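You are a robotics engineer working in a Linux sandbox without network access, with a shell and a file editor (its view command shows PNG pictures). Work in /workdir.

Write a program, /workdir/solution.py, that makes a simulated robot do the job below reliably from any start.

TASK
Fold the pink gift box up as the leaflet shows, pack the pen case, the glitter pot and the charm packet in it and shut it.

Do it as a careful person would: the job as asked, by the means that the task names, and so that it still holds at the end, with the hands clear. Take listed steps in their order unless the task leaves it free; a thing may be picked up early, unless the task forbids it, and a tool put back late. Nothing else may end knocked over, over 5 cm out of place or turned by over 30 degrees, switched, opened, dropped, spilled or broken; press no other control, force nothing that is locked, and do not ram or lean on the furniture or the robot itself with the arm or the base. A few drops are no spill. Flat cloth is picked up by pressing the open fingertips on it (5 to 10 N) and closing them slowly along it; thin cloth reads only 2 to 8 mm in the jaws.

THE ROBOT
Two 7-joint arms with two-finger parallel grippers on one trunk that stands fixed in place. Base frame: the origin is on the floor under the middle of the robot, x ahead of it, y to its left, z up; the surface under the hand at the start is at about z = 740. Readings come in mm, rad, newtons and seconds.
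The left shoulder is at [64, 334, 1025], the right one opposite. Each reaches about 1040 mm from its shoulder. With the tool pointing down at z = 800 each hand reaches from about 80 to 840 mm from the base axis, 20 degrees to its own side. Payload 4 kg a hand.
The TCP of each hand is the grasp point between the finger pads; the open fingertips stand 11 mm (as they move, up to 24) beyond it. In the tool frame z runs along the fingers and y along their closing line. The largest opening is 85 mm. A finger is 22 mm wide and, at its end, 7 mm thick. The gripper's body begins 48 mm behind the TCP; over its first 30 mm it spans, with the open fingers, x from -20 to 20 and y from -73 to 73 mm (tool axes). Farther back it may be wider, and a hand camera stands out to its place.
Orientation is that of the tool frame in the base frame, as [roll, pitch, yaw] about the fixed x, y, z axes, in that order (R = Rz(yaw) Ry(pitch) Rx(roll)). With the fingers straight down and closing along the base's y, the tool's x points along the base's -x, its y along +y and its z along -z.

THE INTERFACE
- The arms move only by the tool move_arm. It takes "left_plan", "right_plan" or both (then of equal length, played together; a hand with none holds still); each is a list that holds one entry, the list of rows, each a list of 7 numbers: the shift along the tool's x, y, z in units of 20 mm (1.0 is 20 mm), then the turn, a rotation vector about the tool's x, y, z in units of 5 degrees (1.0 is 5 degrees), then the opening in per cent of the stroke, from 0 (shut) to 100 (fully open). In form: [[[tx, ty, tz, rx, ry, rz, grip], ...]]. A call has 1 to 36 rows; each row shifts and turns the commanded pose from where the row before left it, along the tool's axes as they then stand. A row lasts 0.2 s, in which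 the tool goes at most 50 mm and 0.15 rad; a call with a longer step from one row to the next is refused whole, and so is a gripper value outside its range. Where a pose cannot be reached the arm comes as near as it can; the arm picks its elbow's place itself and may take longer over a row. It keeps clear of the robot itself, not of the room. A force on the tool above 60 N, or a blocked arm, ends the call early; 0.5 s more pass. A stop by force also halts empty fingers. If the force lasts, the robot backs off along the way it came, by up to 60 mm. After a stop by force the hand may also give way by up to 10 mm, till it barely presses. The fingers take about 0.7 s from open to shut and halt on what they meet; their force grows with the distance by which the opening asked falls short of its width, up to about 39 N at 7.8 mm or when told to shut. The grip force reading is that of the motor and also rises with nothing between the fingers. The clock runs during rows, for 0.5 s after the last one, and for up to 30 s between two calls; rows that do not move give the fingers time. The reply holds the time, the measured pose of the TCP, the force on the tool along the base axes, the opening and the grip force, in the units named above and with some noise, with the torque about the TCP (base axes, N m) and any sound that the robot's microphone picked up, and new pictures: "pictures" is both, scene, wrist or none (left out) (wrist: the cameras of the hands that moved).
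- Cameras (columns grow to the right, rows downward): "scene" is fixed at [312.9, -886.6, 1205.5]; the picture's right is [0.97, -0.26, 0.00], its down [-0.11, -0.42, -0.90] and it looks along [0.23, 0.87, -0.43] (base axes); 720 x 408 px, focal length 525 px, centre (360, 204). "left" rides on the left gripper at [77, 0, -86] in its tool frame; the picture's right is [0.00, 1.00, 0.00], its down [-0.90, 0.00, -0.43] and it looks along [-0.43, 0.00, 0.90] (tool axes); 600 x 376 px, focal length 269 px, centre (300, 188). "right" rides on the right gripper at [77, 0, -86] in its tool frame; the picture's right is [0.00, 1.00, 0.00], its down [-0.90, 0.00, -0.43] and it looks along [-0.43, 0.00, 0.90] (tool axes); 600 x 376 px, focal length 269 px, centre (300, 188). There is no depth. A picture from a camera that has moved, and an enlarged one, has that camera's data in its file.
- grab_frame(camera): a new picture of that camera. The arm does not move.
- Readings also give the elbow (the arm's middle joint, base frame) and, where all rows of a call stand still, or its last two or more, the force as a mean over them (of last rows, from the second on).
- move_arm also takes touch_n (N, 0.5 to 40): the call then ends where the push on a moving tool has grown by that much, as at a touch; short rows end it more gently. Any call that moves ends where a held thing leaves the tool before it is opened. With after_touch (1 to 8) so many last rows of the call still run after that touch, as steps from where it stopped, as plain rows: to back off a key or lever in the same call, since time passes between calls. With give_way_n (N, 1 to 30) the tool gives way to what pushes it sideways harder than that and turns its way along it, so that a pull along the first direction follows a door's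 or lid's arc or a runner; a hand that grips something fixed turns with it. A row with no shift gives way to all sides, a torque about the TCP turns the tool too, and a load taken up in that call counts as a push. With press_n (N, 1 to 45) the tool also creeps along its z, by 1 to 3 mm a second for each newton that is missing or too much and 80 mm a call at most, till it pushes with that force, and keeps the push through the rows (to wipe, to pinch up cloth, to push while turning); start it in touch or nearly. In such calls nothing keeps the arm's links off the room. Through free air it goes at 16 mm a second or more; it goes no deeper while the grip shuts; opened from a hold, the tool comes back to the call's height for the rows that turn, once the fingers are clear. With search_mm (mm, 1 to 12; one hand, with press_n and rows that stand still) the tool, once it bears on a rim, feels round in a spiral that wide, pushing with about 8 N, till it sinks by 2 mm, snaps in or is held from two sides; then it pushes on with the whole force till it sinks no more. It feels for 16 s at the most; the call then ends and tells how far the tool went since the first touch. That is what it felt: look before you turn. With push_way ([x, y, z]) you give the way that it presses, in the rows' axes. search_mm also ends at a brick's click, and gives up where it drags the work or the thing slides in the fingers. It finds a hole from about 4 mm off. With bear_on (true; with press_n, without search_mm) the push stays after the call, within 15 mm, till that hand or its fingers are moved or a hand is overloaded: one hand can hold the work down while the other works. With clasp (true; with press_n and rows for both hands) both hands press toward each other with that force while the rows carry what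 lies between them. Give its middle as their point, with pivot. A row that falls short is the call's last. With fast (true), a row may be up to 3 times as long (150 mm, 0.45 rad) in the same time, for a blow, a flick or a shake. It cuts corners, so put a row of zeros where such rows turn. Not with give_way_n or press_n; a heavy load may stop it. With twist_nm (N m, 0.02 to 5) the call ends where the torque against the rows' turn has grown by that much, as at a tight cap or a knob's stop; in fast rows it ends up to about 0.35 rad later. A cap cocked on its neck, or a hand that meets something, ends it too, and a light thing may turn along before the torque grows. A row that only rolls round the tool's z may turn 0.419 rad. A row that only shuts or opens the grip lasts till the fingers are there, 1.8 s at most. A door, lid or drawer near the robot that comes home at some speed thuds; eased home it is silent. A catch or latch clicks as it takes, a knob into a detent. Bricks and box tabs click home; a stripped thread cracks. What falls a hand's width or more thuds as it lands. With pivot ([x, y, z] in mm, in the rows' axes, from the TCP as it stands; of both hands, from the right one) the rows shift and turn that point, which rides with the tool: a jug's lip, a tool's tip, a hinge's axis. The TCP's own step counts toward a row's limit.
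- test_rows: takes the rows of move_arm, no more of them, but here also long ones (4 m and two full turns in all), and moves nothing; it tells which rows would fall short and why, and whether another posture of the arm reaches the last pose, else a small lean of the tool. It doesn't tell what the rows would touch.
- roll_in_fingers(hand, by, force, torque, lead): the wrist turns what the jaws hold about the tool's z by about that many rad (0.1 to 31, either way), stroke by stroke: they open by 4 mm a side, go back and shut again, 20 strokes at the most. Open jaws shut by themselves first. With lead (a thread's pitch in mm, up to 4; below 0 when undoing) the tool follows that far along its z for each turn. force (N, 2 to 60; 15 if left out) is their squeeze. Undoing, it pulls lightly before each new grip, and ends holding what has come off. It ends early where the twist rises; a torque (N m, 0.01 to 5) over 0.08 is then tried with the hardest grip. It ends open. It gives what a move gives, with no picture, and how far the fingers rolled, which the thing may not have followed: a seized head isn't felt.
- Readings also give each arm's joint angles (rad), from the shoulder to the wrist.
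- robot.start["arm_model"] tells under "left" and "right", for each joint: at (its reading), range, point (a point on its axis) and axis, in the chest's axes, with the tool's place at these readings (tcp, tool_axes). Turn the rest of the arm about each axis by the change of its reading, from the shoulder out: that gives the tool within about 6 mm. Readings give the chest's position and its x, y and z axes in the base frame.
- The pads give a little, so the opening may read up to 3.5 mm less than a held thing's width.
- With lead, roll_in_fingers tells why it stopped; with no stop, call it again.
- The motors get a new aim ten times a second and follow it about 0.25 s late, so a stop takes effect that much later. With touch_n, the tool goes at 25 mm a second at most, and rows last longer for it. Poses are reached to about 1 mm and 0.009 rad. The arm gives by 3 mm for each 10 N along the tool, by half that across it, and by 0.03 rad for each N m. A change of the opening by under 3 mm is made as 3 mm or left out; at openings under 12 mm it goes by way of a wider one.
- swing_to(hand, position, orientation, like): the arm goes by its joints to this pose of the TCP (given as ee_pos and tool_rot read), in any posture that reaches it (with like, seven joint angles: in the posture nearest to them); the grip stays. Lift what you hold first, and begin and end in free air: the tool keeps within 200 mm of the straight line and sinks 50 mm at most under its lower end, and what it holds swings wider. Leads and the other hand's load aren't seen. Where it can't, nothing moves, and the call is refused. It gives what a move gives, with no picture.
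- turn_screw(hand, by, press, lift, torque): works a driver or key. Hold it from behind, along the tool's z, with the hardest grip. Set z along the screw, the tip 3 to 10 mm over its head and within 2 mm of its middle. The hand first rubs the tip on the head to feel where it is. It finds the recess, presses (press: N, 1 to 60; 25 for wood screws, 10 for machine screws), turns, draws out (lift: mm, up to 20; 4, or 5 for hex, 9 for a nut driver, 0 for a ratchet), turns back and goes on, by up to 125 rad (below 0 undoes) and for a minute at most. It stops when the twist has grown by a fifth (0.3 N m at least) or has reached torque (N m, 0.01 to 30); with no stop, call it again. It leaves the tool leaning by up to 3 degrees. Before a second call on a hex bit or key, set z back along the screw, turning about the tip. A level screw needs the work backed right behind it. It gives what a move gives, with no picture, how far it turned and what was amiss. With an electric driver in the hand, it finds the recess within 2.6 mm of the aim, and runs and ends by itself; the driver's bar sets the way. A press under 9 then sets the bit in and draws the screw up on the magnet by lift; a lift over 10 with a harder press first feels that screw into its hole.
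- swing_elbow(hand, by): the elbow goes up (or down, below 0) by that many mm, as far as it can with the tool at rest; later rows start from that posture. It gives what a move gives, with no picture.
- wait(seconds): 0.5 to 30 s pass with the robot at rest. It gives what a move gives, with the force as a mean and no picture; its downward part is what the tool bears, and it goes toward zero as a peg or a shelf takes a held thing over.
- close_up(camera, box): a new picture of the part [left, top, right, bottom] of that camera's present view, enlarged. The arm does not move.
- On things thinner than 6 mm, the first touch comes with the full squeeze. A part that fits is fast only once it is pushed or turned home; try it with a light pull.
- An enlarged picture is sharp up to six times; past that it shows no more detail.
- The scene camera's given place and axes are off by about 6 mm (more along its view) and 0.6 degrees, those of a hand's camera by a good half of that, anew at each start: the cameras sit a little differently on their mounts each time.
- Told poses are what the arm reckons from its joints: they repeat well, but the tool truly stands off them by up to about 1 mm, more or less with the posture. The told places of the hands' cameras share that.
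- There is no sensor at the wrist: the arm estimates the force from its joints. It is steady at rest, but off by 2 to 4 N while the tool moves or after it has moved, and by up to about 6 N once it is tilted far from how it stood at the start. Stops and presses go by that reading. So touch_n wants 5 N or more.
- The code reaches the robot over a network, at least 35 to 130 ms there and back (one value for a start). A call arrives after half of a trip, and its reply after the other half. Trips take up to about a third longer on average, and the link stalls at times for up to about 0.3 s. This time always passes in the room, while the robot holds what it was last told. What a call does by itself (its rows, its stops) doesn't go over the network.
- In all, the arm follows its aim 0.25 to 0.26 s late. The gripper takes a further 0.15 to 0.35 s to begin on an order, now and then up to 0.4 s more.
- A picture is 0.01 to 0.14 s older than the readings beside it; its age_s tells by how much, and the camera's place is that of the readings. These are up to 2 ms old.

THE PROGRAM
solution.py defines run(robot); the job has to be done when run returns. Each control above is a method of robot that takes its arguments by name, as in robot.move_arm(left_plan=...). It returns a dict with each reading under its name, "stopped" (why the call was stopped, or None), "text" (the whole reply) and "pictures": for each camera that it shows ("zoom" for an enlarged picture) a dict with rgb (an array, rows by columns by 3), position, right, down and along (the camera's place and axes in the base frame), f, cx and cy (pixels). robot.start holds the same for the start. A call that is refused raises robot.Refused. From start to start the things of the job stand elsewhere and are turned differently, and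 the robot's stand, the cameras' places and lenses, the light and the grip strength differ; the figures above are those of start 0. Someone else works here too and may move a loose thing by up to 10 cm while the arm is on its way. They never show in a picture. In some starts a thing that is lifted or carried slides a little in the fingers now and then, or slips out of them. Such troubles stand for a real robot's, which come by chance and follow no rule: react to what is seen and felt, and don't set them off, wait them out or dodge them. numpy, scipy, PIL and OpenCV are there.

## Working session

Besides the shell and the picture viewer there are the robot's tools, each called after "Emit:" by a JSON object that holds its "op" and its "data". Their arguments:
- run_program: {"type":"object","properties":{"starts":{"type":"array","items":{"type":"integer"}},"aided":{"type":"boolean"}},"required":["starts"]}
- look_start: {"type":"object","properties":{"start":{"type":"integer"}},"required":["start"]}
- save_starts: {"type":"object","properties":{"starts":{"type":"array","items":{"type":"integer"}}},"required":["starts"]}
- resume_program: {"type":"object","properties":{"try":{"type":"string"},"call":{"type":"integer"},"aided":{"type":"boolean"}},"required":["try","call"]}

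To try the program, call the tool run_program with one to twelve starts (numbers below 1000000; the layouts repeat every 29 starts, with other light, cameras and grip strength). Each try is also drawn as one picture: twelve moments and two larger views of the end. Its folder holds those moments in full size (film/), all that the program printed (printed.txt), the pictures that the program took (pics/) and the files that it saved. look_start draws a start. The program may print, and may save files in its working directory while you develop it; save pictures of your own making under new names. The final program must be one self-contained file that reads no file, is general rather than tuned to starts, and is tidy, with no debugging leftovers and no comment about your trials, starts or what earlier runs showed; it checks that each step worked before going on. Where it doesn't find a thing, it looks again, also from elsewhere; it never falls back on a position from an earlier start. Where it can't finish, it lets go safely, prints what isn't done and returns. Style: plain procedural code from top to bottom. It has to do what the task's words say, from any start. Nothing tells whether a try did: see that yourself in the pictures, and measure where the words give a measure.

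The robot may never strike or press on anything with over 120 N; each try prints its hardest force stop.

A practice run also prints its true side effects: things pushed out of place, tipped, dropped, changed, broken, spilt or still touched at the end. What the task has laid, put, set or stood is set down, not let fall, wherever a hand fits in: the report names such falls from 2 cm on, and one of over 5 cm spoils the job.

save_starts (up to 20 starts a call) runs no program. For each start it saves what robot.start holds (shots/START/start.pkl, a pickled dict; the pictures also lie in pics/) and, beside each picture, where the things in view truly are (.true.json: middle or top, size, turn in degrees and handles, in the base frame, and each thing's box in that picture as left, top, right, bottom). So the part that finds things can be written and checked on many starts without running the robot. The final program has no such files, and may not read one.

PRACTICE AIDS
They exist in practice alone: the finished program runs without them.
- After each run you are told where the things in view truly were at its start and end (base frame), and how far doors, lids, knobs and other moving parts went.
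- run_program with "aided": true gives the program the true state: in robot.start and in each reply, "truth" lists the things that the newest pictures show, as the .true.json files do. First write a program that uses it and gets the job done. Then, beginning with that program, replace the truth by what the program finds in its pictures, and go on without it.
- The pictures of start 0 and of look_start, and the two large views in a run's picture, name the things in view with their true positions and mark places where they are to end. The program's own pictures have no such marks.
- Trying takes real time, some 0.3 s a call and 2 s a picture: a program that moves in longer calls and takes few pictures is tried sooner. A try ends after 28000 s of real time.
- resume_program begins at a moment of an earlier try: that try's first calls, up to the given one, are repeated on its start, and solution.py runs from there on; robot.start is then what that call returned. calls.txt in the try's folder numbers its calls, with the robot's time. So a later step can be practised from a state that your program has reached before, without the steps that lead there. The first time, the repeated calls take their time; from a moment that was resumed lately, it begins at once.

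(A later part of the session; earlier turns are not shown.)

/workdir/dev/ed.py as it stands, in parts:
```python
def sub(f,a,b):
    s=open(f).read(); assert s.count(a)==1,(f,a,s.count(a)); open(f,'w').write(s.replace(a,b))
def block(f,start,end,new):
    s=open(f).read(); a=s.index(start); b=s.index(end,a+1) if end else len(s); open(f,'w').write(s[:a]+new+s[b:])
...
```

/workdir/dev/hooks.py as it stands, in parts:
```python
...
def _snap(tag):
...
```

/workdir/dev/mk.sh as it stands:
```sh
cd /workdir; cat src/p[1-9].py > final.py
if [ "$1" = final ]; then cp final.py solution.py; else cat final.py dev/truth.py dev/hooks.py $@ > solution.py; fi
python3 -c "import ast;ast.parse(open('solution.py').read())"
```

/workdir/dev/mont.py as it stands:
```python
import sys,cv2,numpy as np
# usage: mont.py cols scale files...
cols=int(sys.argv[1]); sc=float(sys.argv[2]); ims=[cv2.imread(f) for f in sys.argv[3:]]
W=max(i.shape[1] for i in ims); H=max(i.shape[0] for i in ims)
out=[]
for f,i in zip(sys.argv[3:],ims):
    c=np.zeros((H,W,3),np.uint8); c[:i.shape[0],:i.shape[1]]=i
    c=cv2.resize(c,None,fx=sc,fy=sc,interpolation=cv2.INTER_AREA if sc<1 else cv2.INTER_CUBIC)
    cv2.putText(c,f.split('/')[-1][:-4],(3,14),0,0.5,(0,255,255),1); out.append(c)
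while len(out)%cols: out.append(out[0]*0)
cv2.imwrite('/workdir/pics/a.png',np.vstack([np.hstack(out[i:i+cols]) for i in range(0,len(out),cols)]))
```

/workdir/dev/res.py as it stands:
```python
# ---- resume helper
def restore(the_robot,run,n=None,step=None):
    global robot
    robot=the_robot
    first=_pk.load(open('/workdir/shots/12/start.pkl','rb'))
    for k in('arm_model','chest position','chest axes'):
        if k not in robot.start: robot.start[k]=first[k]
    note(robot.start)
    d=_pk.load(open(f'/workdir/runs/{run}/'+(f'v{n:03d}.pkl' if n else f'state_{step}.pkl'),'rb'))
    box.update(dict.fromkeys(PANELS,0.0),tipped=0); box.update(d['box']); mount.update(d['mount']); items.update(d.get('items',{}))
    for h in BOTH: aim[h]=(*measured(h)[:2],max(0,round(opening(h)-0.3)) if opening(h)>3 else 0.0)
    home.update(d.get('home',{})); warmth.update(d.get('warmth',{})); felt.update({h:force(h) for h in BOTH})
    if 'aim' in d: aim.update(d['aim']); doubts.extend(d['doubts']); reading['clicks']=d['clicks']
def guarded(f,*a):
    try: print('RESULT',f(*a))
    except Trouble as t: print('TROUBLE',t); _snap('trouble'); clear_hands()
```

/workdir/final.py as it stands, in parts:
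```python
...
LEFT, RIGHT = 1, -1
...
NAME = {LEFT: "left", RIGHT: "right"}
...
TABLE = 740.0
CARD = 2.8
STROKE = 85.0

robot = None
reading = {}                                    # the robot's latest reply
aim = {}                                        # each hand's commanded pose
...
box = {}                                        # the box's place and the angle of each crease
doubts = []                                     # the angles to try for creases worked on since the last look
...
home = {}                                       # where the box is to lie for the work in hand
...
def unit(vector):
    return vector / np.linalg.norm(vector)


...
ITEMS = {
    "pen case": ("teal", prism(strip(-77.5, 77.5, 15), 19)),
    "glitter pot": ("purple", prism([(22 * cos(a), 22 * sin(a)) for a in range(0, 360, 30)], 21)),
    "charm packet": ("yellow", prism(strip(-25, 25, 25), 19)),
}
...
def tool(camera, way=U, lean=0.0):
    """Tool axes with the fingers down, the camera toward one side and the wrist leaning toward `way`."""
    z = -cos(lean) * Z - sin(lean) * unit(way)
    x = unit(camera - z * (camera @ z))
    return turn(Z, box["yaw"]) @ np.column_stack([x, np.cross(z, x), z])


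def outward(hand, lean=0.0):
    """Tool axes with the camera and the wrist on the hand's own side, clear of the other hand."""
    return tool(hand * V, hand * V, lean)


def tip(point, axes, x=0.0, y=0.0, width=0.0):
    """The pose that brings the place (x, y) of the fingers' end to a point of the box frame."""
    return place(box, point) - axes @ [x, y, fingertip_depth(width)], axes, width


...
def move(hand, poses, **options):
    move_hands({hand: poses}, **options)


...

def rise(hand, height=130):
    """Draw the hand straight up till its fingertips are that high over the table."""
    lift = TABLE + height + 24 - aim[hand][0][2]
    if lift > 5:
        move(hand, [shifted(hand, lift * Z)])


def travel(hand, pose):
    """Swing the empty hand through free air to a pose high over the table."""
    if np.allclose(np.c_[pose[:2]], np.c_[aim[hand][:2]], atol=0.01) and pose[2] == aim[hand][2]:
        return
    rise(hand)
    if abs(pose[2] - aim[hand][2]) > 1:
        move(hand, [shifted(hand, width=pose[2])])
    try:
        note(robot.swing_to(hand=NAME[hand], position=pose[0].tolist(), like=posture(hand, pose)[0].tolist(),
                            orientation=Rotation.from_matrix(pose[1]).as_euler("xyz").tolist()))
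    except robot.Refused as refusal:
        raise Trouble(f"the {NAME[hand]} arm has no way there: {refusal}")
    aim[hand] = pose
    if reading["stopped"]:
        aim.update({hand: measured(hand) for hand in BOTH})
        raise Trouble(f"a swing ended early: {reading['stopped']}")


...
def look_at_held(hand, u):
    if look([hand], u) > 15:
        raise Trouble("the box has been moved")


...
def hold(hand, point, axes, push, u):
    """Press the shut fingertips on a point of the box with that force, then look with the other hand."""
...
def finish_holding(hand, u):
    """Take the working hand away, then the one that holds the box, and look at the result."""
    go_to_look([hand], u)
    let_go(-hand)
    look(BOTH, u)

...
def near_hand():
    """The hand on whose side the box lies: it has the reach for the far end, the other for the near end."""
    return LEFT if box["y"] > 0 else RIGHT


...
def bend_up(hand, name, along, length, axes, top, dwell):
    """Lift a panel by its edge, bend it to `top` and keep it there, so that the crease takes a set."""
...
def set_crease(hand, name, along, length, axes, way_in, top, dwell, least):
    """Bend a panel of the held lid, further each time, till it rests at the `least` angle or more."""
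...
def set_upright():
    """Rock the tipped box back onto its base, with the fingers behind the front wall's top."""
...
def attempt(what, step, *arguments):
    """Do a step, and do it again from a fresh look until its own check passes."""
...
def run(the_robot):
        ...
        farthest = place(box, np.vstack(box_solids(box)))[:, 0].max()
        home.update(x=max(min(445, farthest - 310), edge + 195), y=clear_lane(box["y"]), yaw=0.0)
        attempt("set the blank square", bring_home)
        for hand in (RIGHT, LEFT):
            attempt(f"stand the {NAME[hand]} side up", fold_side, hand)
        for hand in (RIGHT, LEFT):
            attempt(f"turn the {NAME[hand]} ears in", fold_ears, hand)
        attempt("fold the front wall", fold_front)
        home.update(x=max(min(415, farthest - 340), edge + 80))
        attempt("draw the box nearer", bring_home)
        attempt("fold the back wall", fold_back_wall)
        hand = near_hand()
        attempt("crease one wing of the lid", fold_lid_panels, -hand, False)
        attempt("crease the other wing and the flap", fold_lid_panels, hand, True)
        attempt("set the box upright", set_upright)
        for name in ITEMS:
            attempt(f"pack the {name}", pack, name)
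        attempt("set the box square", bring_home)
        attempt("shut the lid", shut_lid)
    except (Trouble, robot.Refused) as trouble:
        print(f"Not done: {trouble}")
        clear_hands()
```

```bash
cd /workdir; sed -n 341,680p src/p4.py
```

```text
    box["tipped"] = 1
    hold(-hand, [104, 0, CARD], tool(-hand * V, U - 0.4 * hand * V, 34), 30, 0)
    doubts.append(TIPPING)
    if box["back wall"] < 32:
        tip_tray(hand)
        box["back wall"] = 43.0
    finish_holding(hand, 70)
    return box["back wall"] >= 32


def set_crease(hand, name, along, length, axes, way_in, top, dwell, least):
    """Bend a panel of the held lid, further each time, till it rests at the `least` angle or more."""
    for _ in range(3):
        if box[name] >= least:
            break
        if box[name] > 20:
            top = min(top + 1.6 * (least + 3 - box[name]), 176)
        doubts.append({name: range(0, 111, 3)})
        travel(hand, tip(way_in[0], axes))
        move(hand, [tip(point, axes) for point in way_in[1:]])
        bend_up(hand, name, along, length, axes, top, dwell)
        move(hand, [tip(point, axes) for point in way_in[::-1]])
        box[name] = least + 4.0
        look_at_held(hand, 170)
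    return box[name] >= least


def fold_lid_panels(hand, with_flap):
    """Crease the hand's wing of the lid till it stands, and perhaps the flap, which is left springy."""
    wing = f"{NAME[hand]} lid wing"
    box["tipped"] = 1
    hold(-hand, [190, -hand * 25, CARD], outward(-hand, 20), 40, 170)
    way_in = [(210, hand * 145, 130), (210, hand * 145, 70)]
    done = set_crease(hand, wing, 210 * U, 40.3, outward(hand), way_in, 162, 10, 86)
    if with_flap:
        way_in = [(260, hand * 170, 130), (320, hand * 170, 70)]
        done &= set_crease(hand, "lid flap", hand * 20 * V, 39.5, tool(U, hand * V, 10), way_in, 100, 5, 50)
    doubts.append({wing: range(0, 111, 3)})
    finish_holding(hand, 130)
    return done and box[wing] >= 86


def set_upright():
    """Rock the tipped box back onto its base, with the fingers behind the front wall's top."""
    hand = -near_hand()
    stages = np.linspace(box["back wall"] + 32, 22, 14)
    arc = [against([76.5 - 154 * cos(angle), 0, 154 * sin(angle) - 14], -U, outward(hand)) for angle in stages]
    above = (arc[0][0] + 80 * Z, *arc[0][1:])
    doubts.append(TIPPING)
    if box["tipped"]:
        travel(hand, above)
        move(hand, arc[:1], touch_n=10)
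        move(hand, arc[1:], step=5, still=1)
        rise(hand, 200)
        box["tipped"] = 0
    look(BOTH, 70)
    return not box["tipped"]


# ---------------------------------------------------------------- packing

def floor_room(points):
    """How far all the points keep within the part of the floor that the lid's wings and flap leave free."""
    return np.min([67.5, 83.5] - np.abs(local(box, points)[:, :2] - [4.5, 0]))


def grip_turn(name, hand):
    """The heading for the camera and the lean toward it with which the hand best takes the item."""
    state = items[name]
    length, width, _ = ITEMS[name][1].max(axis=0)
    between = 15 if len(ITEMS[name][1]) > 8 else 180 if length > width else 90
    turns = (state["yaw"] + np.arange(0, 360, between) + 180) % 360 - 180
    ease = -hand * 60 if length > width else 0

    def awkwardness(choice):
        camera, lean = choice
        centre = place(state, [0, 0, 4])
        fingers = [centre + side * (width + 12) * heading(camera + 90) for side in BOTH]
        space = min(*np.sign(past_walls(centre)) * past_walls(fingers) - 4, room(fingers, name))
        way = heading(camera - box["yaw"])
        strain = posture(hand, tip(local(box, centre), tool(way, way, lean)))[1]
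        return max(26 - space, 0) + abs(camera - ease) / 30 + abs(lean) / 5 + 200 * strain

    return min(((camera, lean) for camera in turns if abs(camera - ease) <= 100 for lean in (0, 18, -18)),
               key=awkwardness)


def gripping(point, camera, lean, width):
    """The pose with the fingers' lowest corner as high as the point, and their middle over it."""
    way = heading(camera - box["yaw"])
    return tip(point + 11 * abs(sin(lean)) * Z, tool(way, way, lean), width=width)


def pick(name, hand):
    """Look at the item from close by and grip it. Gives the tool's lean."""
    width = 2 * ITEMS[name][1][:, 1].max()

    def over(height, gap):
        return gripping(local(box, place(items[name], height * Z)), camera, lean, gap)

    for _ in range(4):
        camera, lean = grip_turn(name, hand)
        travel(hand, over(150, STROKE))
        views = take_views([hand])
        move(hand, [over(65, STROKE)], still=1)
        views += take_views([hand])
        found = spot_item(name, items[name], 80, views)
        if found and np.hypot(found["x"] - items[name]["x"], found["y"] - items[name]["y"]) < 12:
            break
        move(hand, [over(200, STROKE)], still=1)
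        find_item(name, take_views([hand]))
    else:
        raise Trouble(f"the {name} does not keep its place")
    if len(ITEMS[name][1]) == 8:
        camera += (found["yaw"] - camera + 45) % 90 - 45
    items[name] = found
    gap = width + (22 if past_walls(place(found, [0, 0, 0])) > width / 2 + 40 else 9)
    move(hand, [over(60, gap)], still=3)
    move(hand, [over(5, gap)], touch_n=10)
    move(hand, [(*over(5, width)[:2], 10)], still=4)
    if not holds(hand) or opening(hand) > width + 4:
        raise Trouble(f"the {name} is not in the fingers")
    return lean


def holds(hand):
    return opening(hand) > aim[hand][2] + 4


def set_down(hand, pose):
    """Lower what is held till it bears, and let go of it there, unless it met something higher up."""
    try:
        move(hand, [pose], touch_n=8)
    except Trouble:
        if holds(hand) and aim[hand][0][2] - pose[0][2] > 14:
            raise
    if holds(hand):
        move(hand, [shifted(hand, width=opening(hand) + 10)], still=4)
    move(hand, [shifted(hand, 70 * Z)], step=15)


def free_spot(name, hand):
    """The (u, v) and the camera's heading, near the usual ones, at which the item and the fingers fit in."""
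    length, width, _ = ITEMS[name][1].max(axis=0)
    body = [(along, across, 0) for along in np.linspace(-length, length, 9) for across in np.linspace(-width, width, 4)]
    fingers = [(along, side * (width + 17), 0) for along in (-11, 11) for side in BOTH]

    def awkwardness(choice):
        u, v, camera = choice
        own, beside = (place(box, points @ turn(Z, camera).T + [u, v, 0]) for points in (body, fingers))
        space = min(room(own, name), room(beside, name), floor_room(own), floor_room(beside) + 9)
        return 30 * max(4 - space, 0) + np.hypot(u - usual[0], v - usual[1]) + abs(camera) / 3

    usual = SPOTS[name]
    spots = usual + np.mgrid[-90:91:6, -96:97:6].reshape(2, -1).T
    cameras = (-hand * 90,) if length > width else (0, -hand * 90)
    return min(((u, v, camera) for u, v in spots if max(abs(u), abs(v)) < 60 for camera in cameras), key=awkwardness)


def carry_in(name, hand, lean):
    """Carry the gripped item in from the side and set it on the box's floor. Where that fails, it is put back."""
    *spot, camera = free_spot(name, hand)
    origin, width = aim[hand], opening(hand)

    def at(u, v, height):
        return *gripping(np.array([u, v, 5 + height]), box["yaw"] + camera, lean, width)[:2], origin[2]

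    def carry_to(pose):
        if holds(hand):
            way.append(pose)
            move(hand, [pose], step=25, still=1)
            items[name] = {"x": pose[0][0], "y": pose[0][1], "yaw": box["yaw"] + camera}

    way, start = [], items[name]
    v = local(box, origin[0])[1]
    try:
        carry_to(shifted(hand, 68 * Z))
        if abs(v) > 90:
            carry_to(shifted(hand, hand * max(190 - abs(v), 0) * V))
            carry_to(at(20, hand * 190, 68))
            look([-hand], 0, 200)
        carry_to(at(*spot, 68))
        if holds(hand):
            set_down(hand, at(*spot, CARD - 1.5))
    except Trouble:
        if holds(hand):
            move(hand, way[::-1], step=25)
            set_down(hand, origin)
            items[name] = start
        raise


def pack(name):
    """Put one item on the box's floor, and see where it lies, as it may have slipped on the way."""
    hand = LEFT if items[name]["y"] > box["y"] else RIGHT
    go_to_look([-hand], 0, 200)
    carry_in(name, hand, pick(name, hand))
    views = take_views([hand])
    rise(hand, 200)
    views += take_views([hand])
    if not locate_box(views[1:] + take_views([-hand])):
        look(BOTH, 0)
    find_item(name, views)
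    return floor_room(place(items[name], ITEMS[name][1])) > 0


# ---------------------------------------------------------------- shutting

def behind_lid(hand, u, v, angle):
    """The pose with the fingers' side at (u, v), as high as the lid's far part when it stands at that angle."""
    return tip([u, v, max(190 * sin(angle) - 25, 10)], tool(U, hand * V, 10), x=-11)


def lid_arc(hand, start, end):
    return [behind_lid(hand, 76.5 + 190 * cos(angle), 0, angle)
            for angle in np.linspace(start, end, 2 + int(abs(end - start) / 6))]


def push_lid_up(hand, top):
    """Bring the fingers in from the side, behind the lid and its flap, and push the lid up to that angle."""
    start = box["back wall"]
    behind = np.vstack(box_solids({**box, "lid flap": 45}))[:, 0].max() + 21
    travel(hand, behind_lid(hand, 220, hand * 190, 90))
    move(hand, [behind_lid(hand, behind, hand * 170, start)])
    come_down(hand, behind_lid(hand, behind, hand * 100, start), behind_lid(hand, behind, 0, start))
    move(hand, lid_arc(hand, start + 3, top), step=15)


def hold_rim(hand):
    """Hold the box by the front wall's outer rim, where the hand is out of the lid's way."""
    hold(hand, [-81, 0, 47], tool(-U, -U, 20), 22, 80)


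def on_lid(hand, slope):
    """The pose with the shut fingertips on the lid's outside when it has that slope, the back wall upright."""
    share = np.clip((slope - 95) / 30, 0, 1)
    point = [76.5 + 108 * cos(slope) + 1.4 * sin(slope), 0, 49.4 + 108 * sin(slope) - 1.4 * cos(slope)]
    axes = tool(heading(hand * 90 * share), (1 - share) * hand * V + share * U, 10 + 16 * share)
    return against(point, np.array([-sin(slope), 0, cos(slope)]), axes)


def astride_hinge(hand, slope, u, width=72):
    """The pose with one open finger on the lid at that slope and the other at u, behind the back wall."""
    lean = min(26, 188 - slope)
    reach = width + 7 * (slope + lean < 180)
    up = 49.4 - (1.4 + reach * sin(180 - slope - lean) - (u - 76.5) * sin(slope)) / cos(slope)
    return tip([u, 0, up], tool(hand * V, U, lean), y=hand * width / 2, width=width)


def before_flap(u, up):
    """The pose with the fingertips' corner that faces the flap at that place."""
    return tip([u, 0, up], tool(-U, -U, 12), x=-11)


def behind_wall(hand, angle, share=0.0):
    """The pose with one open finger behind the back wall at that angle, the other swung that share over the lid."""
    axes = tool(heading(hand * 90 * share), U - 0.7 * (1 - share) * hand * V, (30 - 4 * share) * angle / 90)
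    point = [76.5 + 41 * cos(angle), -hand * 11, 41 * sin(angle) + 11 * share ** 2]
    return tip(point, axes, x=-11, y=hand * 36, width=72)


def swing_by_lid(hand):
    """Push the lid over, which stands the back wall up, and open the fingers astride its hinge."""
    push_lid_up(hand, 89)
    move(hand, [on_lid(hand, slope) for slope in np.linspace(95, 128, 14)], step=15, still=1)
    move(hand, [astride_hinge(hand, 128, 19 + 0.9 * width, width) for width in range(8, 73, 8)], still=2)
    move(hand, [astride_hinge(hand, slope, 84) for slope in np.linspace(130, 141, 6)], step=10, still=1)
    return 141


def swing_by_wall(hand):
    """The same for a lid that has sprung open, whose wings clear the ears only if the wall itself is pushed."""
    position, axes, width = behind_wall(hand, 30)
    above, middle, low = ((position + shift, axes, width) for shift in ([50, 0, 200], [35, 0, 50], [20, 0, 0]))
    travel(hand, above)
    come_down(hand, middle, low)
    move(hand, [behind_wall(hand, angle) for angle in np.linspace(30, 94, 17)], step=8, still=1)
    move(hand, [behind_wall(hand, 91, share) for share in np.linspace(0, 1, 22)], still=1)
    return 153


def swing_lid_over(rear):
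    """Bring the lid of the held box nearly down, while the holding hand makes way and goes before the flap."""
    hold_rim(-rear)
    doubts.extend([{"back wall": range(10, 91, 10), "lid": range(0, 97, 6)}, {"lid flap": range(48, 91, 6)}])
    reached = swing_by_lid(rear) if box["lid"] < 24 else swing_by_wall(rear)
    ease_off(-rear)
    move(-rear, [shifted(-rear, [-22, 0, 3]), before_flap(-108, 105)], step=10)
    move(rear, [astride_hinge(rear, slope, 84) for slope in np.linspace(reached + 2, 160, 9)], step=6)
    move(rear, [astride_hinge(rear, 160, 79)], step=3, still=1)


def guide_lid(rear, stages):
    """Take both hands through stages, each a slope of the lid and a place for the fingers before the flap."""
    stages = np.vstack([np.linspace(start, end, 7)[1:] for start, end in zip(stages, stages[1:])])
    move_hands({rear: [astride_hinge(rear, slope, 79) for slope in stages[:, 0]],
                -rear: [before_flap(u, up) for u, up in stages[:, 1:]]}, still=2)


def tuck_flap(rear):
    """Fold the flap in and lower the lid, with the flap further in each time that its edge meets the wall's top."""
    move(-rear, [before_flap(-57.9 + 26 * cos(slope) + 1.4 * sin(slope), 98.3 + 26 * sin(slope) - 1.4 * cos(slope))
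                 for slope in np.linspace(195, 277, 21)], step=10, still=2)
    rest = force(rear)
    for further in (0, 3, 6):
        stages = [(160, further - 56, 72), (167, further - 57.5, 54), (167, -66, 50), (174, -66, 50)]
        guide_lid(rear, stages)
        if force(rear)[2] - rest[2] < 7:
            return guide_lid(rear, [(174, -66, 50), (174, -71, 50), (182, -71, 50)])
        guide_lid(rear, stages[::-1])
    raise Trouble("the lid does not go down")


def shut_lid():
    """Swing the lid over with one hand, tuck its flap behind the front wall with the other, press it home."""
    rear = near_hand()
    front, axes = -rear, tool(-U, -U, 12)
    go_to_look(BOTH, 80)
    swing_lid_over(rear)
    tuck_flap(rear)
    move(front, [shifted(front, [-4, 0, 20]), against([-52, 0, 70], -Z, axes)], step=10)
    move(front, [against([-52, 0, 49], -Z, axes)], step=3, still=2)
    wait(8)
    move(rear, [shifted(rear, shift) for shift in ([10, 0, 8], [45, 0, 20], [45, 0, 100])], step=10)
    rise(rear, 240)
    move(front, [against([-52, 0, 60], -Z, axes), against([-90, 0, 130], -Z, axes)], step=8)
    box.update({"back wall": 90.0, "lid": 90.0, "lid flap": 88.0})
    look(BOTH, 0)
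    views = take_views(BOTH)
    showing = [name for name, state in items.items() if spot_item(name, state, 60, views)]
    return box["back wall"] + box["lid"] >= 174 and len(showing) < 2
```

```bash
cd /workdir; cat dev/ed.py; cat dev/hooks.py; cat dev/dry.py; cat dev/lg.sh
```

```text
def sub(f,a,b):
    s=open(f).read(); assert s.count(a)==1,(f,a,s.count(a)); open(f,'w').write(s.replace(a,b))
def block(f,start,end,new):
    s=open(f).read(); a=s.index(start); b=s.index(end,a+1) if end else len(s); open(f,'w').write(s[:a]+new+s[b:])
p1,p2,p3,p4,p5=[f'/workdir/src/p{i}.py' for i in range(1,6)]

# ======== dev hooks
import pickle as _pk, time as _tm
np.set_printoptions(precision=1,suppress=True,linewidth=200)
_T={}; _N=[0]; _K={}
import builtins as _b
def print(*a):
    with open('log.txt','a') as f: _b.print(*a,file=f)
def _truth(r):
    for e in r.get('truth',[]) or []: _T[e['name'].replace('pink gift box ','')]=e
_note=note
def note(reply):
    _truth(reply); _note(reply)
    for l in reply['text'].split('\n'):
        if l.startswith('heard') or 'held thing' in l or 'reach' in l or 'short' in l: print('   TEXT',l[:200])
def take_views(hands):
    out=[]
    for hand in hands:
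        r=robot.grab_frame(camera=NAME[hand]); _truth(r); out.append(make_view(r['pictures'][NAME[hand]],hand)); out[-1]['pic']={**r['pictures'][NAME[hand]],'tool':measured(hand),'w':opening(hand)}
    return out
def _save(kind,views,**k):
    _N[0]+=1
    _pk.dump(dict(kind=kind,pics=[({**v['pic'],'rgb':cv2.imencode('.png',v['pic']['rgb'])[1]},v['hand']) for v in views if 'pic' in v],box=dict(box),mount={h:m.copy() for h,m in mount.items()},T=dict(_T),**k),open(f'v{_N[0]:03d}.pkl','wb'))
_short=lambda k:''.join(w[0] for w in k.split()).upper() if ' ' in k else k
_fit_box=fit_box
def fit_box(views,calibrate=False):
    _save('box',views,calibrate=calibrate); ok=_fit_box(views,calibrate); tb=true_box(_T) if _T else None
    s=f"  v{_N[0]} t={reading['t']:.0f} n={len(views)} {'ok' if ok else 'BAD'} ({box['x']:.0f},{box['y']:.0f},{box['yaw']:.1f})"
    if tb:
        s+=' err '+str(np.array([box[k]-tb[k] for k in('x','y','yaw')]))
    for k in PANELS:
        now=(box.get(k,0),tb.get(k,0) if tb else 0)
        if max(abs(np.array(now)-_K.get(k,(0,0))))>2.5: s+=f" {_short(k)}={now[0]:.0f}"+(f"/{now[1]:.0f}" if tb else ''); _K[k]=now
    print(s)
    if calibrate: print('   warmth',np.round(list(warmth.values()),2).tolist(),'mount',mount[1].round(2).tolist(),mount[-1].round(2).tolist())
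    return ok
_spot=spot_item
def spot_item(name,near,reach,views):
    _save('item',views,name=name,near=near,reach=reach); r=_spot(name,near,reach,views)
    s=f"  v{_N[0]} {name} "+(f"({r['x']:.0f},{r['y']:.0f},{r['yaw']:.0f})" if r else 'NONE')
    if r and name in _T: t=_T[name]; s+=f" err {r['x']-t['centre'][0]:.1f} {r['y']-t['centre'][1]:.1f} {(r['yaw']-t['yaw']+45)%90-45:.1f} z={t['centre'][2]:.0f} tilt={t['tilt']}"
    print(s); return r
def _wrap(n,show=False):
    f=globals()[n]
    def g(*a,**k):
        r=f(*a,**k)
        if show: print(f'   {n} ->',np.round(r,1))
        else: print(f"   {n} done t={reading['t']:.0f}",_angles(),'w',opening(1),opening(-1))
        return r
    globals()[n]=g
_A={}
def _angles():
    ch={_short(k):e['now'] for k,e in _T.items() if 'now' in e and abs(e['now']-_A.get(_short(k),0))>2}; _A.update(ch); return ch
for n in('bite','table_edge','clear_lane'): _wrap(n,True)
for n in('raise_front','roll_inner_wall','press_tabs'): _wrap(n)
_ch=clear_hands
def clear_hands():
    _snap('trouble'); _ch()
_attempt=attempt
def attempt(what,step,*a):
    _pk.dump(dict(warmth=warmth,aim=aim,box=box,home=home,mount=mount,items=items,doubts=doubts,t=reading['t'],clicks=reading.get('clicks',0)),open(f"state_{what.replace(' ','_')}.pkl",'wb'))
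    print('==',what,f"t={reading['t']:.1f}",[round(float(x)) if not isinstance(x,str) else x for x in a]); _attempt(what,step,*a)
# scene snapshots and true state during chosen steps
_W=[None,0]
def _snap(tag):
    r=robot.grab_frame(camera='scene'); p=r['pictures']['scene']; T={}
    for e in r.get('truth',[]) or []: T[e['name'].replace('pink gift box ','')]=e
    _T.update(T); _W[1]+=1
    c=project(make_view(p),place(box,[[20,0,70]]))[0].astype(int); im=np.pad(p['rgb'],((150,150),(150,150),(0,0)))[c[1]+150-85:c[1]+150+65,c[0]+150-110:c[0]+150+110]
    cv2.imwrite(f's{_W[1]:02d}.png',cv2.resize(im[...,::-1],None,fx=1.8,fy=1.8,interpolation=cv2.INTER_CUBIC))
    b=T.get('pink gift box'); pos=(*(local(box,b['centre'])[:2]).round(0),round(b['yaw']+90-box['yaw'])) if b else ''
    if all(k in _T for k in('back wall','lid','lid flap')) and _T['lid']['now']>30:
        a=np.cumsum([_T[k]['now'] for k in('back wall','lid','lid flap')]); pos=(*pos,'slopes',a.round(0),'tip',(np.array([76.5,1.4])+np.array([48,143,39.5])@np.c_[cos(a),sin(a)]).round(1))
    print(f"   s{_W[1]} {tag} t={reading['t']:.0f}",*pos,_angles(),'F',force(1).round(0),force(-1).round(0),'w',*[f"{opening(h):.1f}/{reading[NAME[h]+'_grip_force']:.0f}" for h in BOTH if aim[h][2]<80 and opening(h)>1])
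import sys as _sys
_mh=move_hands
def move_hands(paths,**k):
    f=_sys._getframe(1)
    if f.f_code.co_name=='move': f=f.f_back
    try: _mh(paths,**k)
    finally:
        if f.f_code.co_name in _SNAP: _snap(f'{f.f_code.co_name}:{f.f_lineno-f.f_code.co_firstlineno}')
_SNAP=()
_pick=pick
def pick(name,hand):
    r=_pick(name,hand); print('   gripped',name,round(opening(hand),1),'lean',r); return r
# dry run: checks reach (wrist distance) and wrist roll for every commanded pose
import sys,pickle,json,numpy as np,traceback,inspect
src=''.join(open(f'/workdir/src/p{i}.py').read() for i in range(1,10) if __import__('os').path.exists(f'/workdir/src/p{i}.py'))
def dry(x0,y0,yaw,its,edge,tag):
    G={}; exec(src,G); st=pickle.load(open('/workdir/shots/12/start.pkl','rb'))
    Rot=G['Rotation']; worst={}; Q={1:np.array(st['left_joint angles']),-1:np.array(st['right_joint angles'])}
    lim=np.array(st['arm_model']['left']['range'])
    def where():
        n=[f.function for f in inspect.stack()[2:] if f.filename=='<string>' and f.function not in('move','move_hands','travel','rise','<listcomp>','attempt','run','<lambda>')]
        return '/'.join(n[::-1])
    def cloud(w):
        P=[]
        def bx(x,y,z): P.extend(np.stack(np.meshgrid(*[np.linspace(a,b,max(2,int((b-a)/9)+1)) for a,b in(x,y,z)]),-1).reshape(-1,3))
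        bx((-11,11),(-12.6-w/2,12.6+w/2),(0,42)); bx((-18,18),(-35-w/3,35+w/3),(62,75)); bx((-18,18),(-61-w/7,61+w/7),(80,105)); bx((-53,-30),(-20,20),(105,143)); bx((65,95),(-22,22),(105,135))
        for z in range(110,340,12):
            for a in range(0,360,20): P.append(np.array([np.cos(np.radians(a)),np.sin(np.radians(a)),0])*(38 if z<190 else 48)+[0,0,z])
        return np.array(P)*[1,1,-1]+[0,0,24]
    CL={}; from scipy.spatial import cKDTree
    def check(h,p,R,w):
        if np.linalg.norm(P[1][0]-P[-1][0])<330:
            c=[P[k][0]+CL.setdefault(round(P[k][2]),None if round(P[k][2]) in CL else cloud(P[k][2]))@P[k][1].T for k in(1,-1)]
            g=cKDTree(c[0]).query(c[1],distance_upper_bound=30)[0].min()
            if g<18: worst[(w,h,'gap')]=max(worst.get((w,h,'gap'),-1e9),-round(g))
        d=p-310*R[:,2]-np.array([64,h*334,1025]); r=np.linalg.norm(d)
        az=np.degrees(np.arctan2(R[1,0],R[0,0])-np.arctan2(-d[1],-d[0])); az=abs((az+180)%360-180)
        for k,bad,val in(('far',r>722,r),('near',r<280,-r),('roll',az<22,-az)):
            if bad and not w.startswith('survey/go_to_look'): worst[(w,h,k)]=max(worst.get((w,h,k),-1e9),round(val))
    class R:
        start=st; Refused=KeyError; pose={h:G['measured'].__call__ for h in ()}
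        def reply(s):
            r={'text':'heard: click','stopped':None,'t':0}
            for h,n in G['NAME'].items():
                p,A,w=P[h]; r[n+'_ee_pos']=p; r[n+'_tool_rot']=Rot.from_matrix(A).as_euler('xyz'); r[n+'_gripper_width']=s.width or w or 5
                r[n+'_contact_force']=[0,0,max(0,767-p[2])*2]
            return r
        width=0
        def move_arm(s,pictures=None,**k):
            w=where()
            for h,n in G['NAME'].items():
                for row in k.get(n+'_plan',[[]])[0]:
                    assert np.linalg.norm(row[:3])<=2.5 and np.linalg.norm(row[3:6])*5<8.59 and 0<=row[6]<=100,row
                    json.dumps(row); p,A,_=P[h]; P[h]=(p+A@row[:3]*20,A@Rot.from_rotvec(np.array(row[3:6])*5,degrees=True).as_matrix(),row[6]*.85); check(h,*P[h][:2],w)
            C[0]+=1; return s.reply()
        def swing_to(s,hand,position,orientation,like):
            h=1 if hand=='left' else -1; P[h]=(np.array(position),Rot.from_euler('xyz',orientation).as_matrix(),P[h][2]); check(h,*P[h][:2],where()+'~'); C[0]+=1; return s.reply()
        def wait(s,seconds): return s.reply()
    C=[0]; rob=R()
    P={h:(np.array(st[n+'_ee_pos']),Rot.from_euler('xyz',st[n+'_tool_rot']).as_matrix(),85) for h,n in G['NAME'].items()}
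    
    G.update(take_views=lambda hs:[0]*len(hs),make_view=lambda *a:0,colour_cast=lambda v:0,scan_box=lambda *a:G['box'].update(x=x0,y=y0,yaw=yaw),locate_box=lambda v:True,scan_creases=lambda *a:0,fit_box=lambda *a,**k:True,table_edge=lambda v:edge)
    def spot(name,near,reach,views):
        if reach==60: return None
        if reach<200: rob.width=2*G['ITEMS'][name][1][:,1].max(); return dict(near)
        return dict(near) if name in G['items'] else dict(zip(('x','y','yaw'),its[name]))
    G['spot_item']=spot; G['felt'].update({1:np.zeros(3),-1:np.zeros(3)}); real=G['posture']; G['posture']=lambda h,p: (np.zeros(7),0) if inspect.stack()[1].function=='travel' else real(h,p)
    G['run'](rob); print(tag,(x0,y0,yaw),'calls',C[0],{f'{w}:{h}:{k}':abs(v) for (w,h,k),v in worst.items()})
if __name__=='__main__':
    for s in map(int,sys.argv[1:]):
        T={e['name']:e for c in('scene','left','right') for e in json.load(open(f'/workdir/shots/{s}/pics/000_{c}.true.json'))['things']}
        b=T['pink gift box']; x0,y0=b['centre'][:2]
        dry(x0,y0,b['yaw']+90,{n:(*T[n]['centre'][:2],T[n]['yaw']+(90 if n=='pen case' else 0)) for n in('pen case','glitter pot','charm packet')},x0-(254 if x0>560 else 240),s)
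# lg.sh run-prefix [grep pattern]
for d in /workdir/runs/$1*; do echo "#### $(basename $d)"; if [ -n "$2" ]; then grep -E "$2" $d/log.txt; else cat $d/log.txt; fi | cut -c1-200; done
```

```bash
cd /workdir; cat > /tmp/e.py <<'EOF'
exec(open('/workdir/dev/ed.py').read())
sub(p1,'''STROKE = 85.0
''','''STROKE = 85.0
SHOULDER = np.array([64.0, 334.0, 1025.0])
''')
block(p3,'def rise(','def travel(','''def rise(hand, height=130):
    """Draw the hand up till its fingertips are that high over the table, and inward if the arm is too short."""
    position, axes, width = aim[hand]
    lift = TABLE + height + 24 - position[2]
    to_wrist = position + lift * Z - 310 * axes[:, 2] - SHOULDER * [1, hand, 1]
    if lift > 5:
        inward = max(np.linalg.norm(to_wrist) - 725, 0) * unit(-to_wrist * [1, 1, 0])
        move(hand, [(position + lift * Z + inward, axes, width)])


''')
block(p4,'def set_crease(','def set_upright(','''def set_crease(hand, name, along, length, axes, way_in, top, dwell, least):
    """Hold the lid down and bend a panel of it, further each time, till it rests at the `least` angle or more."""
    box["tipped"] = 1
    hold(-hand, [190, -hand * 25, CARD], outward(-hand, 20), 40, 170)
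    for _ in range(3):
        if box[name] >= least:
            break
        if box[name] > 20:
            top = min(top + 1.6 * (least + 3 - box[name]), 176)
        doubts.append({name: range(0, 111, 3)})
        travel(hand, tip(way_in[0], axes))
        move(hand, [tip(point, axes) for point in way_in[1:]])
        bend_up(hand, name, along, length, axes, top, dwell)
        move(hand, [tip(point, axes) for point in way_in[::-1]])
        box[name] = least + 4.0
        look_at_held(hand, 170)
    doubts.append({name: range(0, 111, 3)})
    finish_holding(hand, 130)
    return box[name] >= least


def fold_wing(hand):
    """Crease the hand's wing of the lid till it stands."""
    way_in = [(210, hand * 145, 130), (210, hand * 145, 70)]
    return set_crease(hand, f"{NAME[hand]} lid wing", 210 * U, 40.3, outward(hand), way_in, 162, 10, 86)


def fold_flap():
    """Crease the lid's flap only half way, so that it will bear on the front wall and keep the lid shut."""
    hand = near_hand()
    way_in = [(260, hand * 170, 130), (320, hand * 170, 70)]
    return set_crease(hand, "lid flap", hand * 20 * V, 39.5, tool(U, hand * V, 10), way_in, 100, 5, 50)


''')
block(p5,'        home.update(x=max(min(415','    except (Trouble, robot','''        home.update(x=min(405, farthest - 340))
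        attempt("draw the box nearer", bring_home)
        attempt("fold the back wall", fold_back_wall)
        for hand in (RIGHT, LEFT):
            attempt(f"crease the lid's {NAME[hand]} wing", fold_wing, hand)
        attempt("crease the lid's flap", fold_flap)
        attempt("set the box upright", set_upright)
        home.update(x=max(home["x"], edge + 80))
        for name in ITEMS:
            attempt(f"pack the {name}", pack, name)
        attempt("set the box square", bring_home)
        attempt("shut the lid", shut_lid)
''')
EOF
python3 /tmp/e.py
cat > dev/x6.py <<'EOF'
def run(r):
    global _SNAP
    _SNAP=('set_upright','tip_tray')
    restore(r,'070_start93',step='crease_one_wing_of_the_lid')
    def go():
        x=home['x']; home['x']=405
        attempt("draw the box nearer", bring_home)
        attempt("fold the back wall", fold_back_wall)
        for hand in (RIGHT, LEFT):
            attempt(f"crease the lid's {NAME[hand]} wing", fold_wing, hand)
        attempt("crease the lid's flap", fold_flap)
        attempt("set the box upright", set_upright)
        home['x']=x
        for name in ITEMS:
            attempt(f"pack the {name}", pack, name)
        attempt("set the box square", bring_home)
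        attempt("shut the lid", shut_lid)
    guarded(go); _snap('end')
EOF
bash dev/mk.sh dev/res.py dev/x6.py; python3 dev/dry.py 6 2 9 12; diff <(sed -n '/^def run/,$p' final_073.py) <(sed -n '/^def run/,$p' final.py)
```

```text
6 (594.0, 44.0, -24.0) calls 393 {'fold_front/roll_inner_wall:-1:gap': 14, 'shut_lid:-1:gap': 17, 'shut_lid:1:gap': 16}
2 (547.0, -166.0, 30.0) calls 382 {'bring_home/slide_by_wall~:1:roll': 8, 'bring_home/slide_by_wall:1:roll': 8, 'fold_front/roll_inner_wall:1:gap': 14, 'shut_lid:1:gap': 17, 'shut_lid:-1:gap': 16}
9 (450.0, 100.0, 36.0) calls 382 {'fold_front/roll_inner_wall:-1:gap': 14, 'shut_lid:-1:gap': 17, 'shut_lid:1:gap': 16}
12 (439.0, -52.0, -4.0) calls 382 {'fold_front/roll_inner_wall:1:gap': 14, 'shut_lid:1:gap': 17, 'shut_lid:-1:gap': 16}
19c19
<         home.update(x=max(min(415, farthest - 340), edge + 80))
---
>         home.update(x=min(405, farthest - 340))
21,25c21,26
<         hand = near_hand()
<         attempt("crease one wing of the lid", fold_lid_panels, -hand, False)
<         attempt("crease the other wing and the flap", fold_lid_panels, hand, True)
<         attempt("lift the lid", lift_lid)
<         attempt("stand the back wall up", stand_back_wall)
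---
>         attempt("fold the back wall", fold_back_wall)
>         for hand in (RIGHT, LEFT):
>             attempt(f"crease the lid's {NAME[hand]} wing", fold_wing, hand)
>         attempt("crease the lid's flap", fold_flap)
>         attempt("set the box upright", set_upright)
>         home.update(x=max(home["x"], edge + 80))
```

Emit:
{"op": "resume_program", "data": {"try": "070_start93", "call": 217, "aided": true}}

```text
start 93: the program ran to its end; ended at 1212 s after 298 calls; force stops 0; side effects: none; picture: runs/076_start93/film.png
truly, at the start (base frame, mm): pink gift box middle [594.0, 44.0, 741.0], turned -114.0 degrees; pen case middle [573.0, 338.0, 749.0], turned -44.0 degrees; pink gift box inside top [595.0, 43.0, 743.0], turned -114.0 degrees; glitter pot middle [467.0, -228.0, 750.0], turned -118.0 degrees; charm packet middle [594.0, -262.0, 749.0], turned -88.0 degrees; pink gift box left front ear middle [546.0, 191.0, 741.0], turned to -0.0 degrees (shut 90.0, open 0.0); pink gift box wall top middle [476.0, 95.0, 741.0], turned to -0.0 degrees (shut 90.0, open 0.0); pink gift box front wall middle [501.0, 84.0, 741.0], turned to -0.0 degrees (shut 90.0, open 0.0); pink gift box inner wall middle [451.0, 106.0, 741.0], turned to 0.0 degrees (shut 90.0, open 0.0); pink gift box left side middle [640.0, 150.0, 741.0], turned to 0.0 degrees (shut 90.0, open 0.0); pink gift box right front ear middle [453.0, -21.0, 741.0], turned to -0.0 degrees (shut 90.0, open 0.0); pink gift box left back ear middle [732.0, 110.0, 741.0], turned to 0.0 degrees (shut 90.0, open 0.0); pink gift box right side middle [547.0, -62.0, 741.0], turned to 0.0 degrees (shut 90.0, open 0.0); pink gift box back wall middle [686.0, 4.0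, 741.0], turned to -0.0 degrees (shut 90.0, open 0.0); pink gift box right back ear middle [639.0, -102.0, 741.0], turned to 0.0 degrees (shut 90.0, open 0.0); pink gift box right lid wing middle [734.0, -132.0, 741.0], turned to 0.0 degrees (shut 90.0, open 0.0)
truly, at the end (base frame, mm): pink gift box right lid wing middle [430.0, 20.0, 769.0], turned to 95.0 degrees (shut 90.0, open 0.0); pink gift box left lid wing middle [430.0, 191.0, 769.0], turned to 93.5 degrees (shut 90.0, open 0.0); pink gift box right side middle [426.0, 14.0, 766.0], turned to 91.4 degrees (shut 90.0, open 0.0); pink gift box left side middle [425.0, 196.0, 766.0], turned to 91.3 degrees (shut 90.0, open 0.0); pink gift box lid middle [432.0, 105.0, 787.0], turned to 94.4 degrees (shut 90.0, open 0.0); pink gift box wall top middle [352.0, 105.0, 790.0], turned to 87.9 degrees (shut 90.0, open 0.0); pink gift box inner wall middle [356.0, 105.0, 766.0], turned to 91.2 degrees (shut 90.0, open 0.0); pink gift box front wall middle [349.0, 105.0, 766.0], turned to 89.4 degrees (shut 90.0, open 0.0); pink gift box back wall middle [503.0, 106.0, 766.0], turned to 87.6 degrees (shut 90.0, open 0.0)
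truly, parts that move: pink gift box left front ear turns from 90 (shut) to 0 (open) degrees: -0 at the start, -0 to 89.6 on the way, 89.6 at the end; pink gift box wall top turns from 90 (shut) to 0 (open) degrees: -0 at the start, -0 to 92.4 on the way, 87.9 at the end; pink gift box front wall turns from 90 (shut) to 0 (open) degrees: -0 at the start, -0 to 90.5 on the way, 89.4 at the end; pink gift box inner wall turns from 90 (shut) to 0 (open) degrees: 0 at the start, 0 to 91.6 on the way, 91.2 at the end; pink gift box left side turns from 90 (shut) to 0 (open) degrees: 0 at the start, 0 to 91.4 on the way, 91.3 at the end; pink gift box right front ear turns from 90 (shut) to 0 (open) degrees: -0 at the start, -0 to 89.6 on the way, 89.6 at the end; pink gift box left back ear turns from 90 (shut) to 0 (open) degrees: 0 at the start, 0 to 101.5 on the way, 91 at the end; pink gift box right side turns from 90 (shut) to 0 (open) degrees: 0 at the start, 0 to 91.5 on the way, 91.4 at the end
```

```bash
cd /workdir; cat runs/076_start93/log.txt | cut -c1-220; ls runs/076_start93/*.png; python3 dev/mont.py 4 1 runs/076_start93/s*.png
```

```text
== draw the box nearer t=518.8 []
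  v1 t=547 n=2 ok (406,44,-0.1) err [-0.4  0.5 -0.4] FW=92/89 WT=88/91 IW=90/88 LS=96/91 LFE=96/0 LBE=96/93 RS=96/92 RFE=97/0 RBE=98/93
  v2 pen case NONE
  v3 glitter pot (465,-228,0) err -1.6 -0.4 28.0 z=750 tilt=0
  v4 charm packet NONE
   clear_lane -> 44.4
== fold the back wall t=558.2 []
  v5 t=581 n=1 ok (407,44,-0.2) err [ 0.2  0.3 -0.4]
   s1 tip_tray:6 t=598 29.0 0.0 0 {'RS': 91.5, 'LS': 91.4, 'WT': 90.6, 'RBE': 92.8, 'LBE': 92.3, 'IW': 88.5, 'FW': 90.5, 'BW': 52.5} F [ 3.  1. 31.] [-8. -2.  9.] w
   s2 tip_tray:7 t=602 3.0 0.0 0 {'BW': 17.8} F [ 2.  2. 31.] [-0.  1.  2.] w
   s3 tip_tray:9 t=609 77.0 0.0 0 {'RBE': 95.4, 'LBE': 95.4, 'BW': 90.7} F [ 2.  2. 31.] [-5. -2.  1.] w
   s4 tip_tray:11 t=621 20.0 -1.0 0 {'RBE': 92.6, 'LBE': 92.1, 'BW': 42.6} F [ 2.  1. 31.] [0. 2. 3.] w
  v6 t=633 n=2 ok (406,44,-0.2) err [-19.3   0.9  -0.6] BW=43/43
== crease the lid's right wing t=632.6 [-1]
  v7 t=650 n=1 ok (407,44,-0.2) err [-18.7   1.1  -0.4]
   bite -> 14.6
  v8 t=692 n=1 ok (407,45,0.1) err [-18.7   0.9  -0.1] RLW=93/95
  v9 t=698 n=2 ok (407,44,0.1) err [-18.7   0.8  -0.3] RFE=97/90 RLW=99/95
== crease the lid's left wing t=698.5 [1]
  v10 t=716 n=1 ok (407,44,0.1) err [-18.6   0.5  -0. ]
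   bite -> 12.9
  v11 t=758 n=1 ok (407,44,-0.2) err [-18.8   1.   -0.5] LLW=96/94
  v12 t=766 n=2 ok (407,44,-0.1) err [-19.4   0.8  -0.4] LLW=99/94
== crease the lid's flap t=765.6 []
  v13 t=782 n=1 ok (407,44,-0.1) err [-19.3   0.6  -0.5]
   bite -> 9.0
  v14 t=824 n=1 ok (407,44,-0.1) err [-19.2   0.7  -0.5] LF=59/54
  v15 t=830 n=2 ok (407,44,0.1) err [-19.1   0.8  -0.4]
== set the box upright t=830.4 []
   s5 set_upright:9 t=838 20.0 -1.0 0 {'RLW': 95.1, 'LLW': 93.6, 'LF': 54.4, 'RFE': 89.6} F [ 2. -1.  1.] [-1. -1.  2.] w
   s6 set_upright:10 t=847 -1.0 -1.0 0 {} F [ 2. -1.  1.] [-1.  2.  1.] w
  v16 t=853 n=2 ok (404,44,0.2) err [-1.2  0.4 -0.3]
== pack the pen case t=852.9 ['pen case']
  v17 pen case (573,336,46) err -0.4 -1.9 -0.0 z=749 tilt=0
   gripped pen case 28.8 lean 0
  v18 t=886 n=1 ok (405,44,0.1) err [-0.8  0.4 -0.4]
  v19 t=898 n=2 ok (404,42,-0.0) err [-1.3 -1.4 -0.5] RS=93/91
  v20 pen case (450,43,-90) err 0.6 -1.5 -0.1 z=752 tilt=0
== pack the glitter pot t=898.5 ['glitter pot']
  v21 glitter pot (466,-227,0) err -0.8 0.7 28.0 z=750 tilt=0
   gripped glitter pot 43.2 lean 0
  v22 t=935 n=1 ok (404,43,0.5) err [-1.6 -0.4  0. ]
   TEXT stopped in row 5 (right hand): the held thing left the tool; the commanded pose is now the measured one
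  v23 t=941 n=2 ok (404,43,0.4) err [-1.4 -0.2 -0.1] LS=93/91 LFE=96/90
  v24 glitter pot (412,-112,0) err -2.4 0.2 42.5 z=750 tilt=0
pack the glitter pot: not right yet
  v25 t=967 n=2 ok (425,45,-0.3) err [-1.2  0.5 -0.3] LS=96/91 RS=96/91
  v26 pen case (469,46,-91) err 0.0 1.3 0.3 z=752 tilt=0
  v27 glitter pot (413,-112,0) err -1.3 0.3 42.5 z=750 tilt=0
  v28 charm packet NONE
   clear_lane -> 105.3
  v29 glitter pot (413,-112,0) err -0.6 0.3 42.5 z=750 tilt=0
   gripped glitter pot 43.2 lean 0
  v30 t=1005 n=1 ok (425,44,0.0) err [-1.2 -0.5  0.1]
  v31 t=1017 n=2 ok (425,44,0.0) err [-1.2 -0.2  0. ] LS=92/91
  v32 glitter pot (400,82,0) err -2.7 0.5 43.0 z=753 tilt=0
== pack the charm packet t=1017.4 ['charm packet']
  v33 t=1044 n=2 ok (425,106,-0.4) err [-0.8  1.1 -0.4] WT=87/88 IW=90/91 LS=96/91
  v34 pen case (470,106,-91) err -0.5 -0.5 -0.6 z=752 tilt=0
  v35 glitter pot (402,141,0) err -0.8 -1.6 43.0 z=753 tilt=0
  v36 charm packet NONE
   clear_lane -> 105.3
  v37 charm packet (592,-260,2) err -1.6 1.5 0.2 z=749 tilt=0
   gripped charm packet 47.2 lean 0
  v38 t=1080 n=1 ok (425,106,-0.3) err [-1.5  0.8 -0.3]
  v39 t=1092 n=2 ok (425,106,-0.2) err [-1.1  0.8 -0.2]
  v40 charm packet (400,74,1) err -2.7 1.0 1.0 z=752 tilt=0
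== set the box square t=1092.0 []
== shut the lid t=1092.0 []
  v41 t=1124 n=1 ok (425,107,-0.2) err [-1.1  1.5  0.1] RLW=102/95
  v42 t=1209 n=2 ok (424,106,-0.1) err [-1.1  0.8 -0.4] BW=86/88 lid=94/94 LF=48/85
  v43 pen case NONE
  v44 glitter pot NONE
  v45 charm packet NONE
RESULT None
   s7 end t=1209 slopes [ 88. 182. 267.] tip [-66.3   4.9] {'WT': 87.9, 'IW': 91.2, 'BW': 87.6, 'lid': 94.4, 'LF': 85.3, 'LFE': 89.6} F [ 0. -1. -1.] [0. 1. 0.] w
runs/076_start93/film.png
runs/076_start93/s01.png
runs/076_start93/s02.png
runs/076_start93/s03.png
runs/076_start93/s04.png
runs/076_start93/s05.png
runs/076_start93/s06.png
runs/076_start93/s07.png
```

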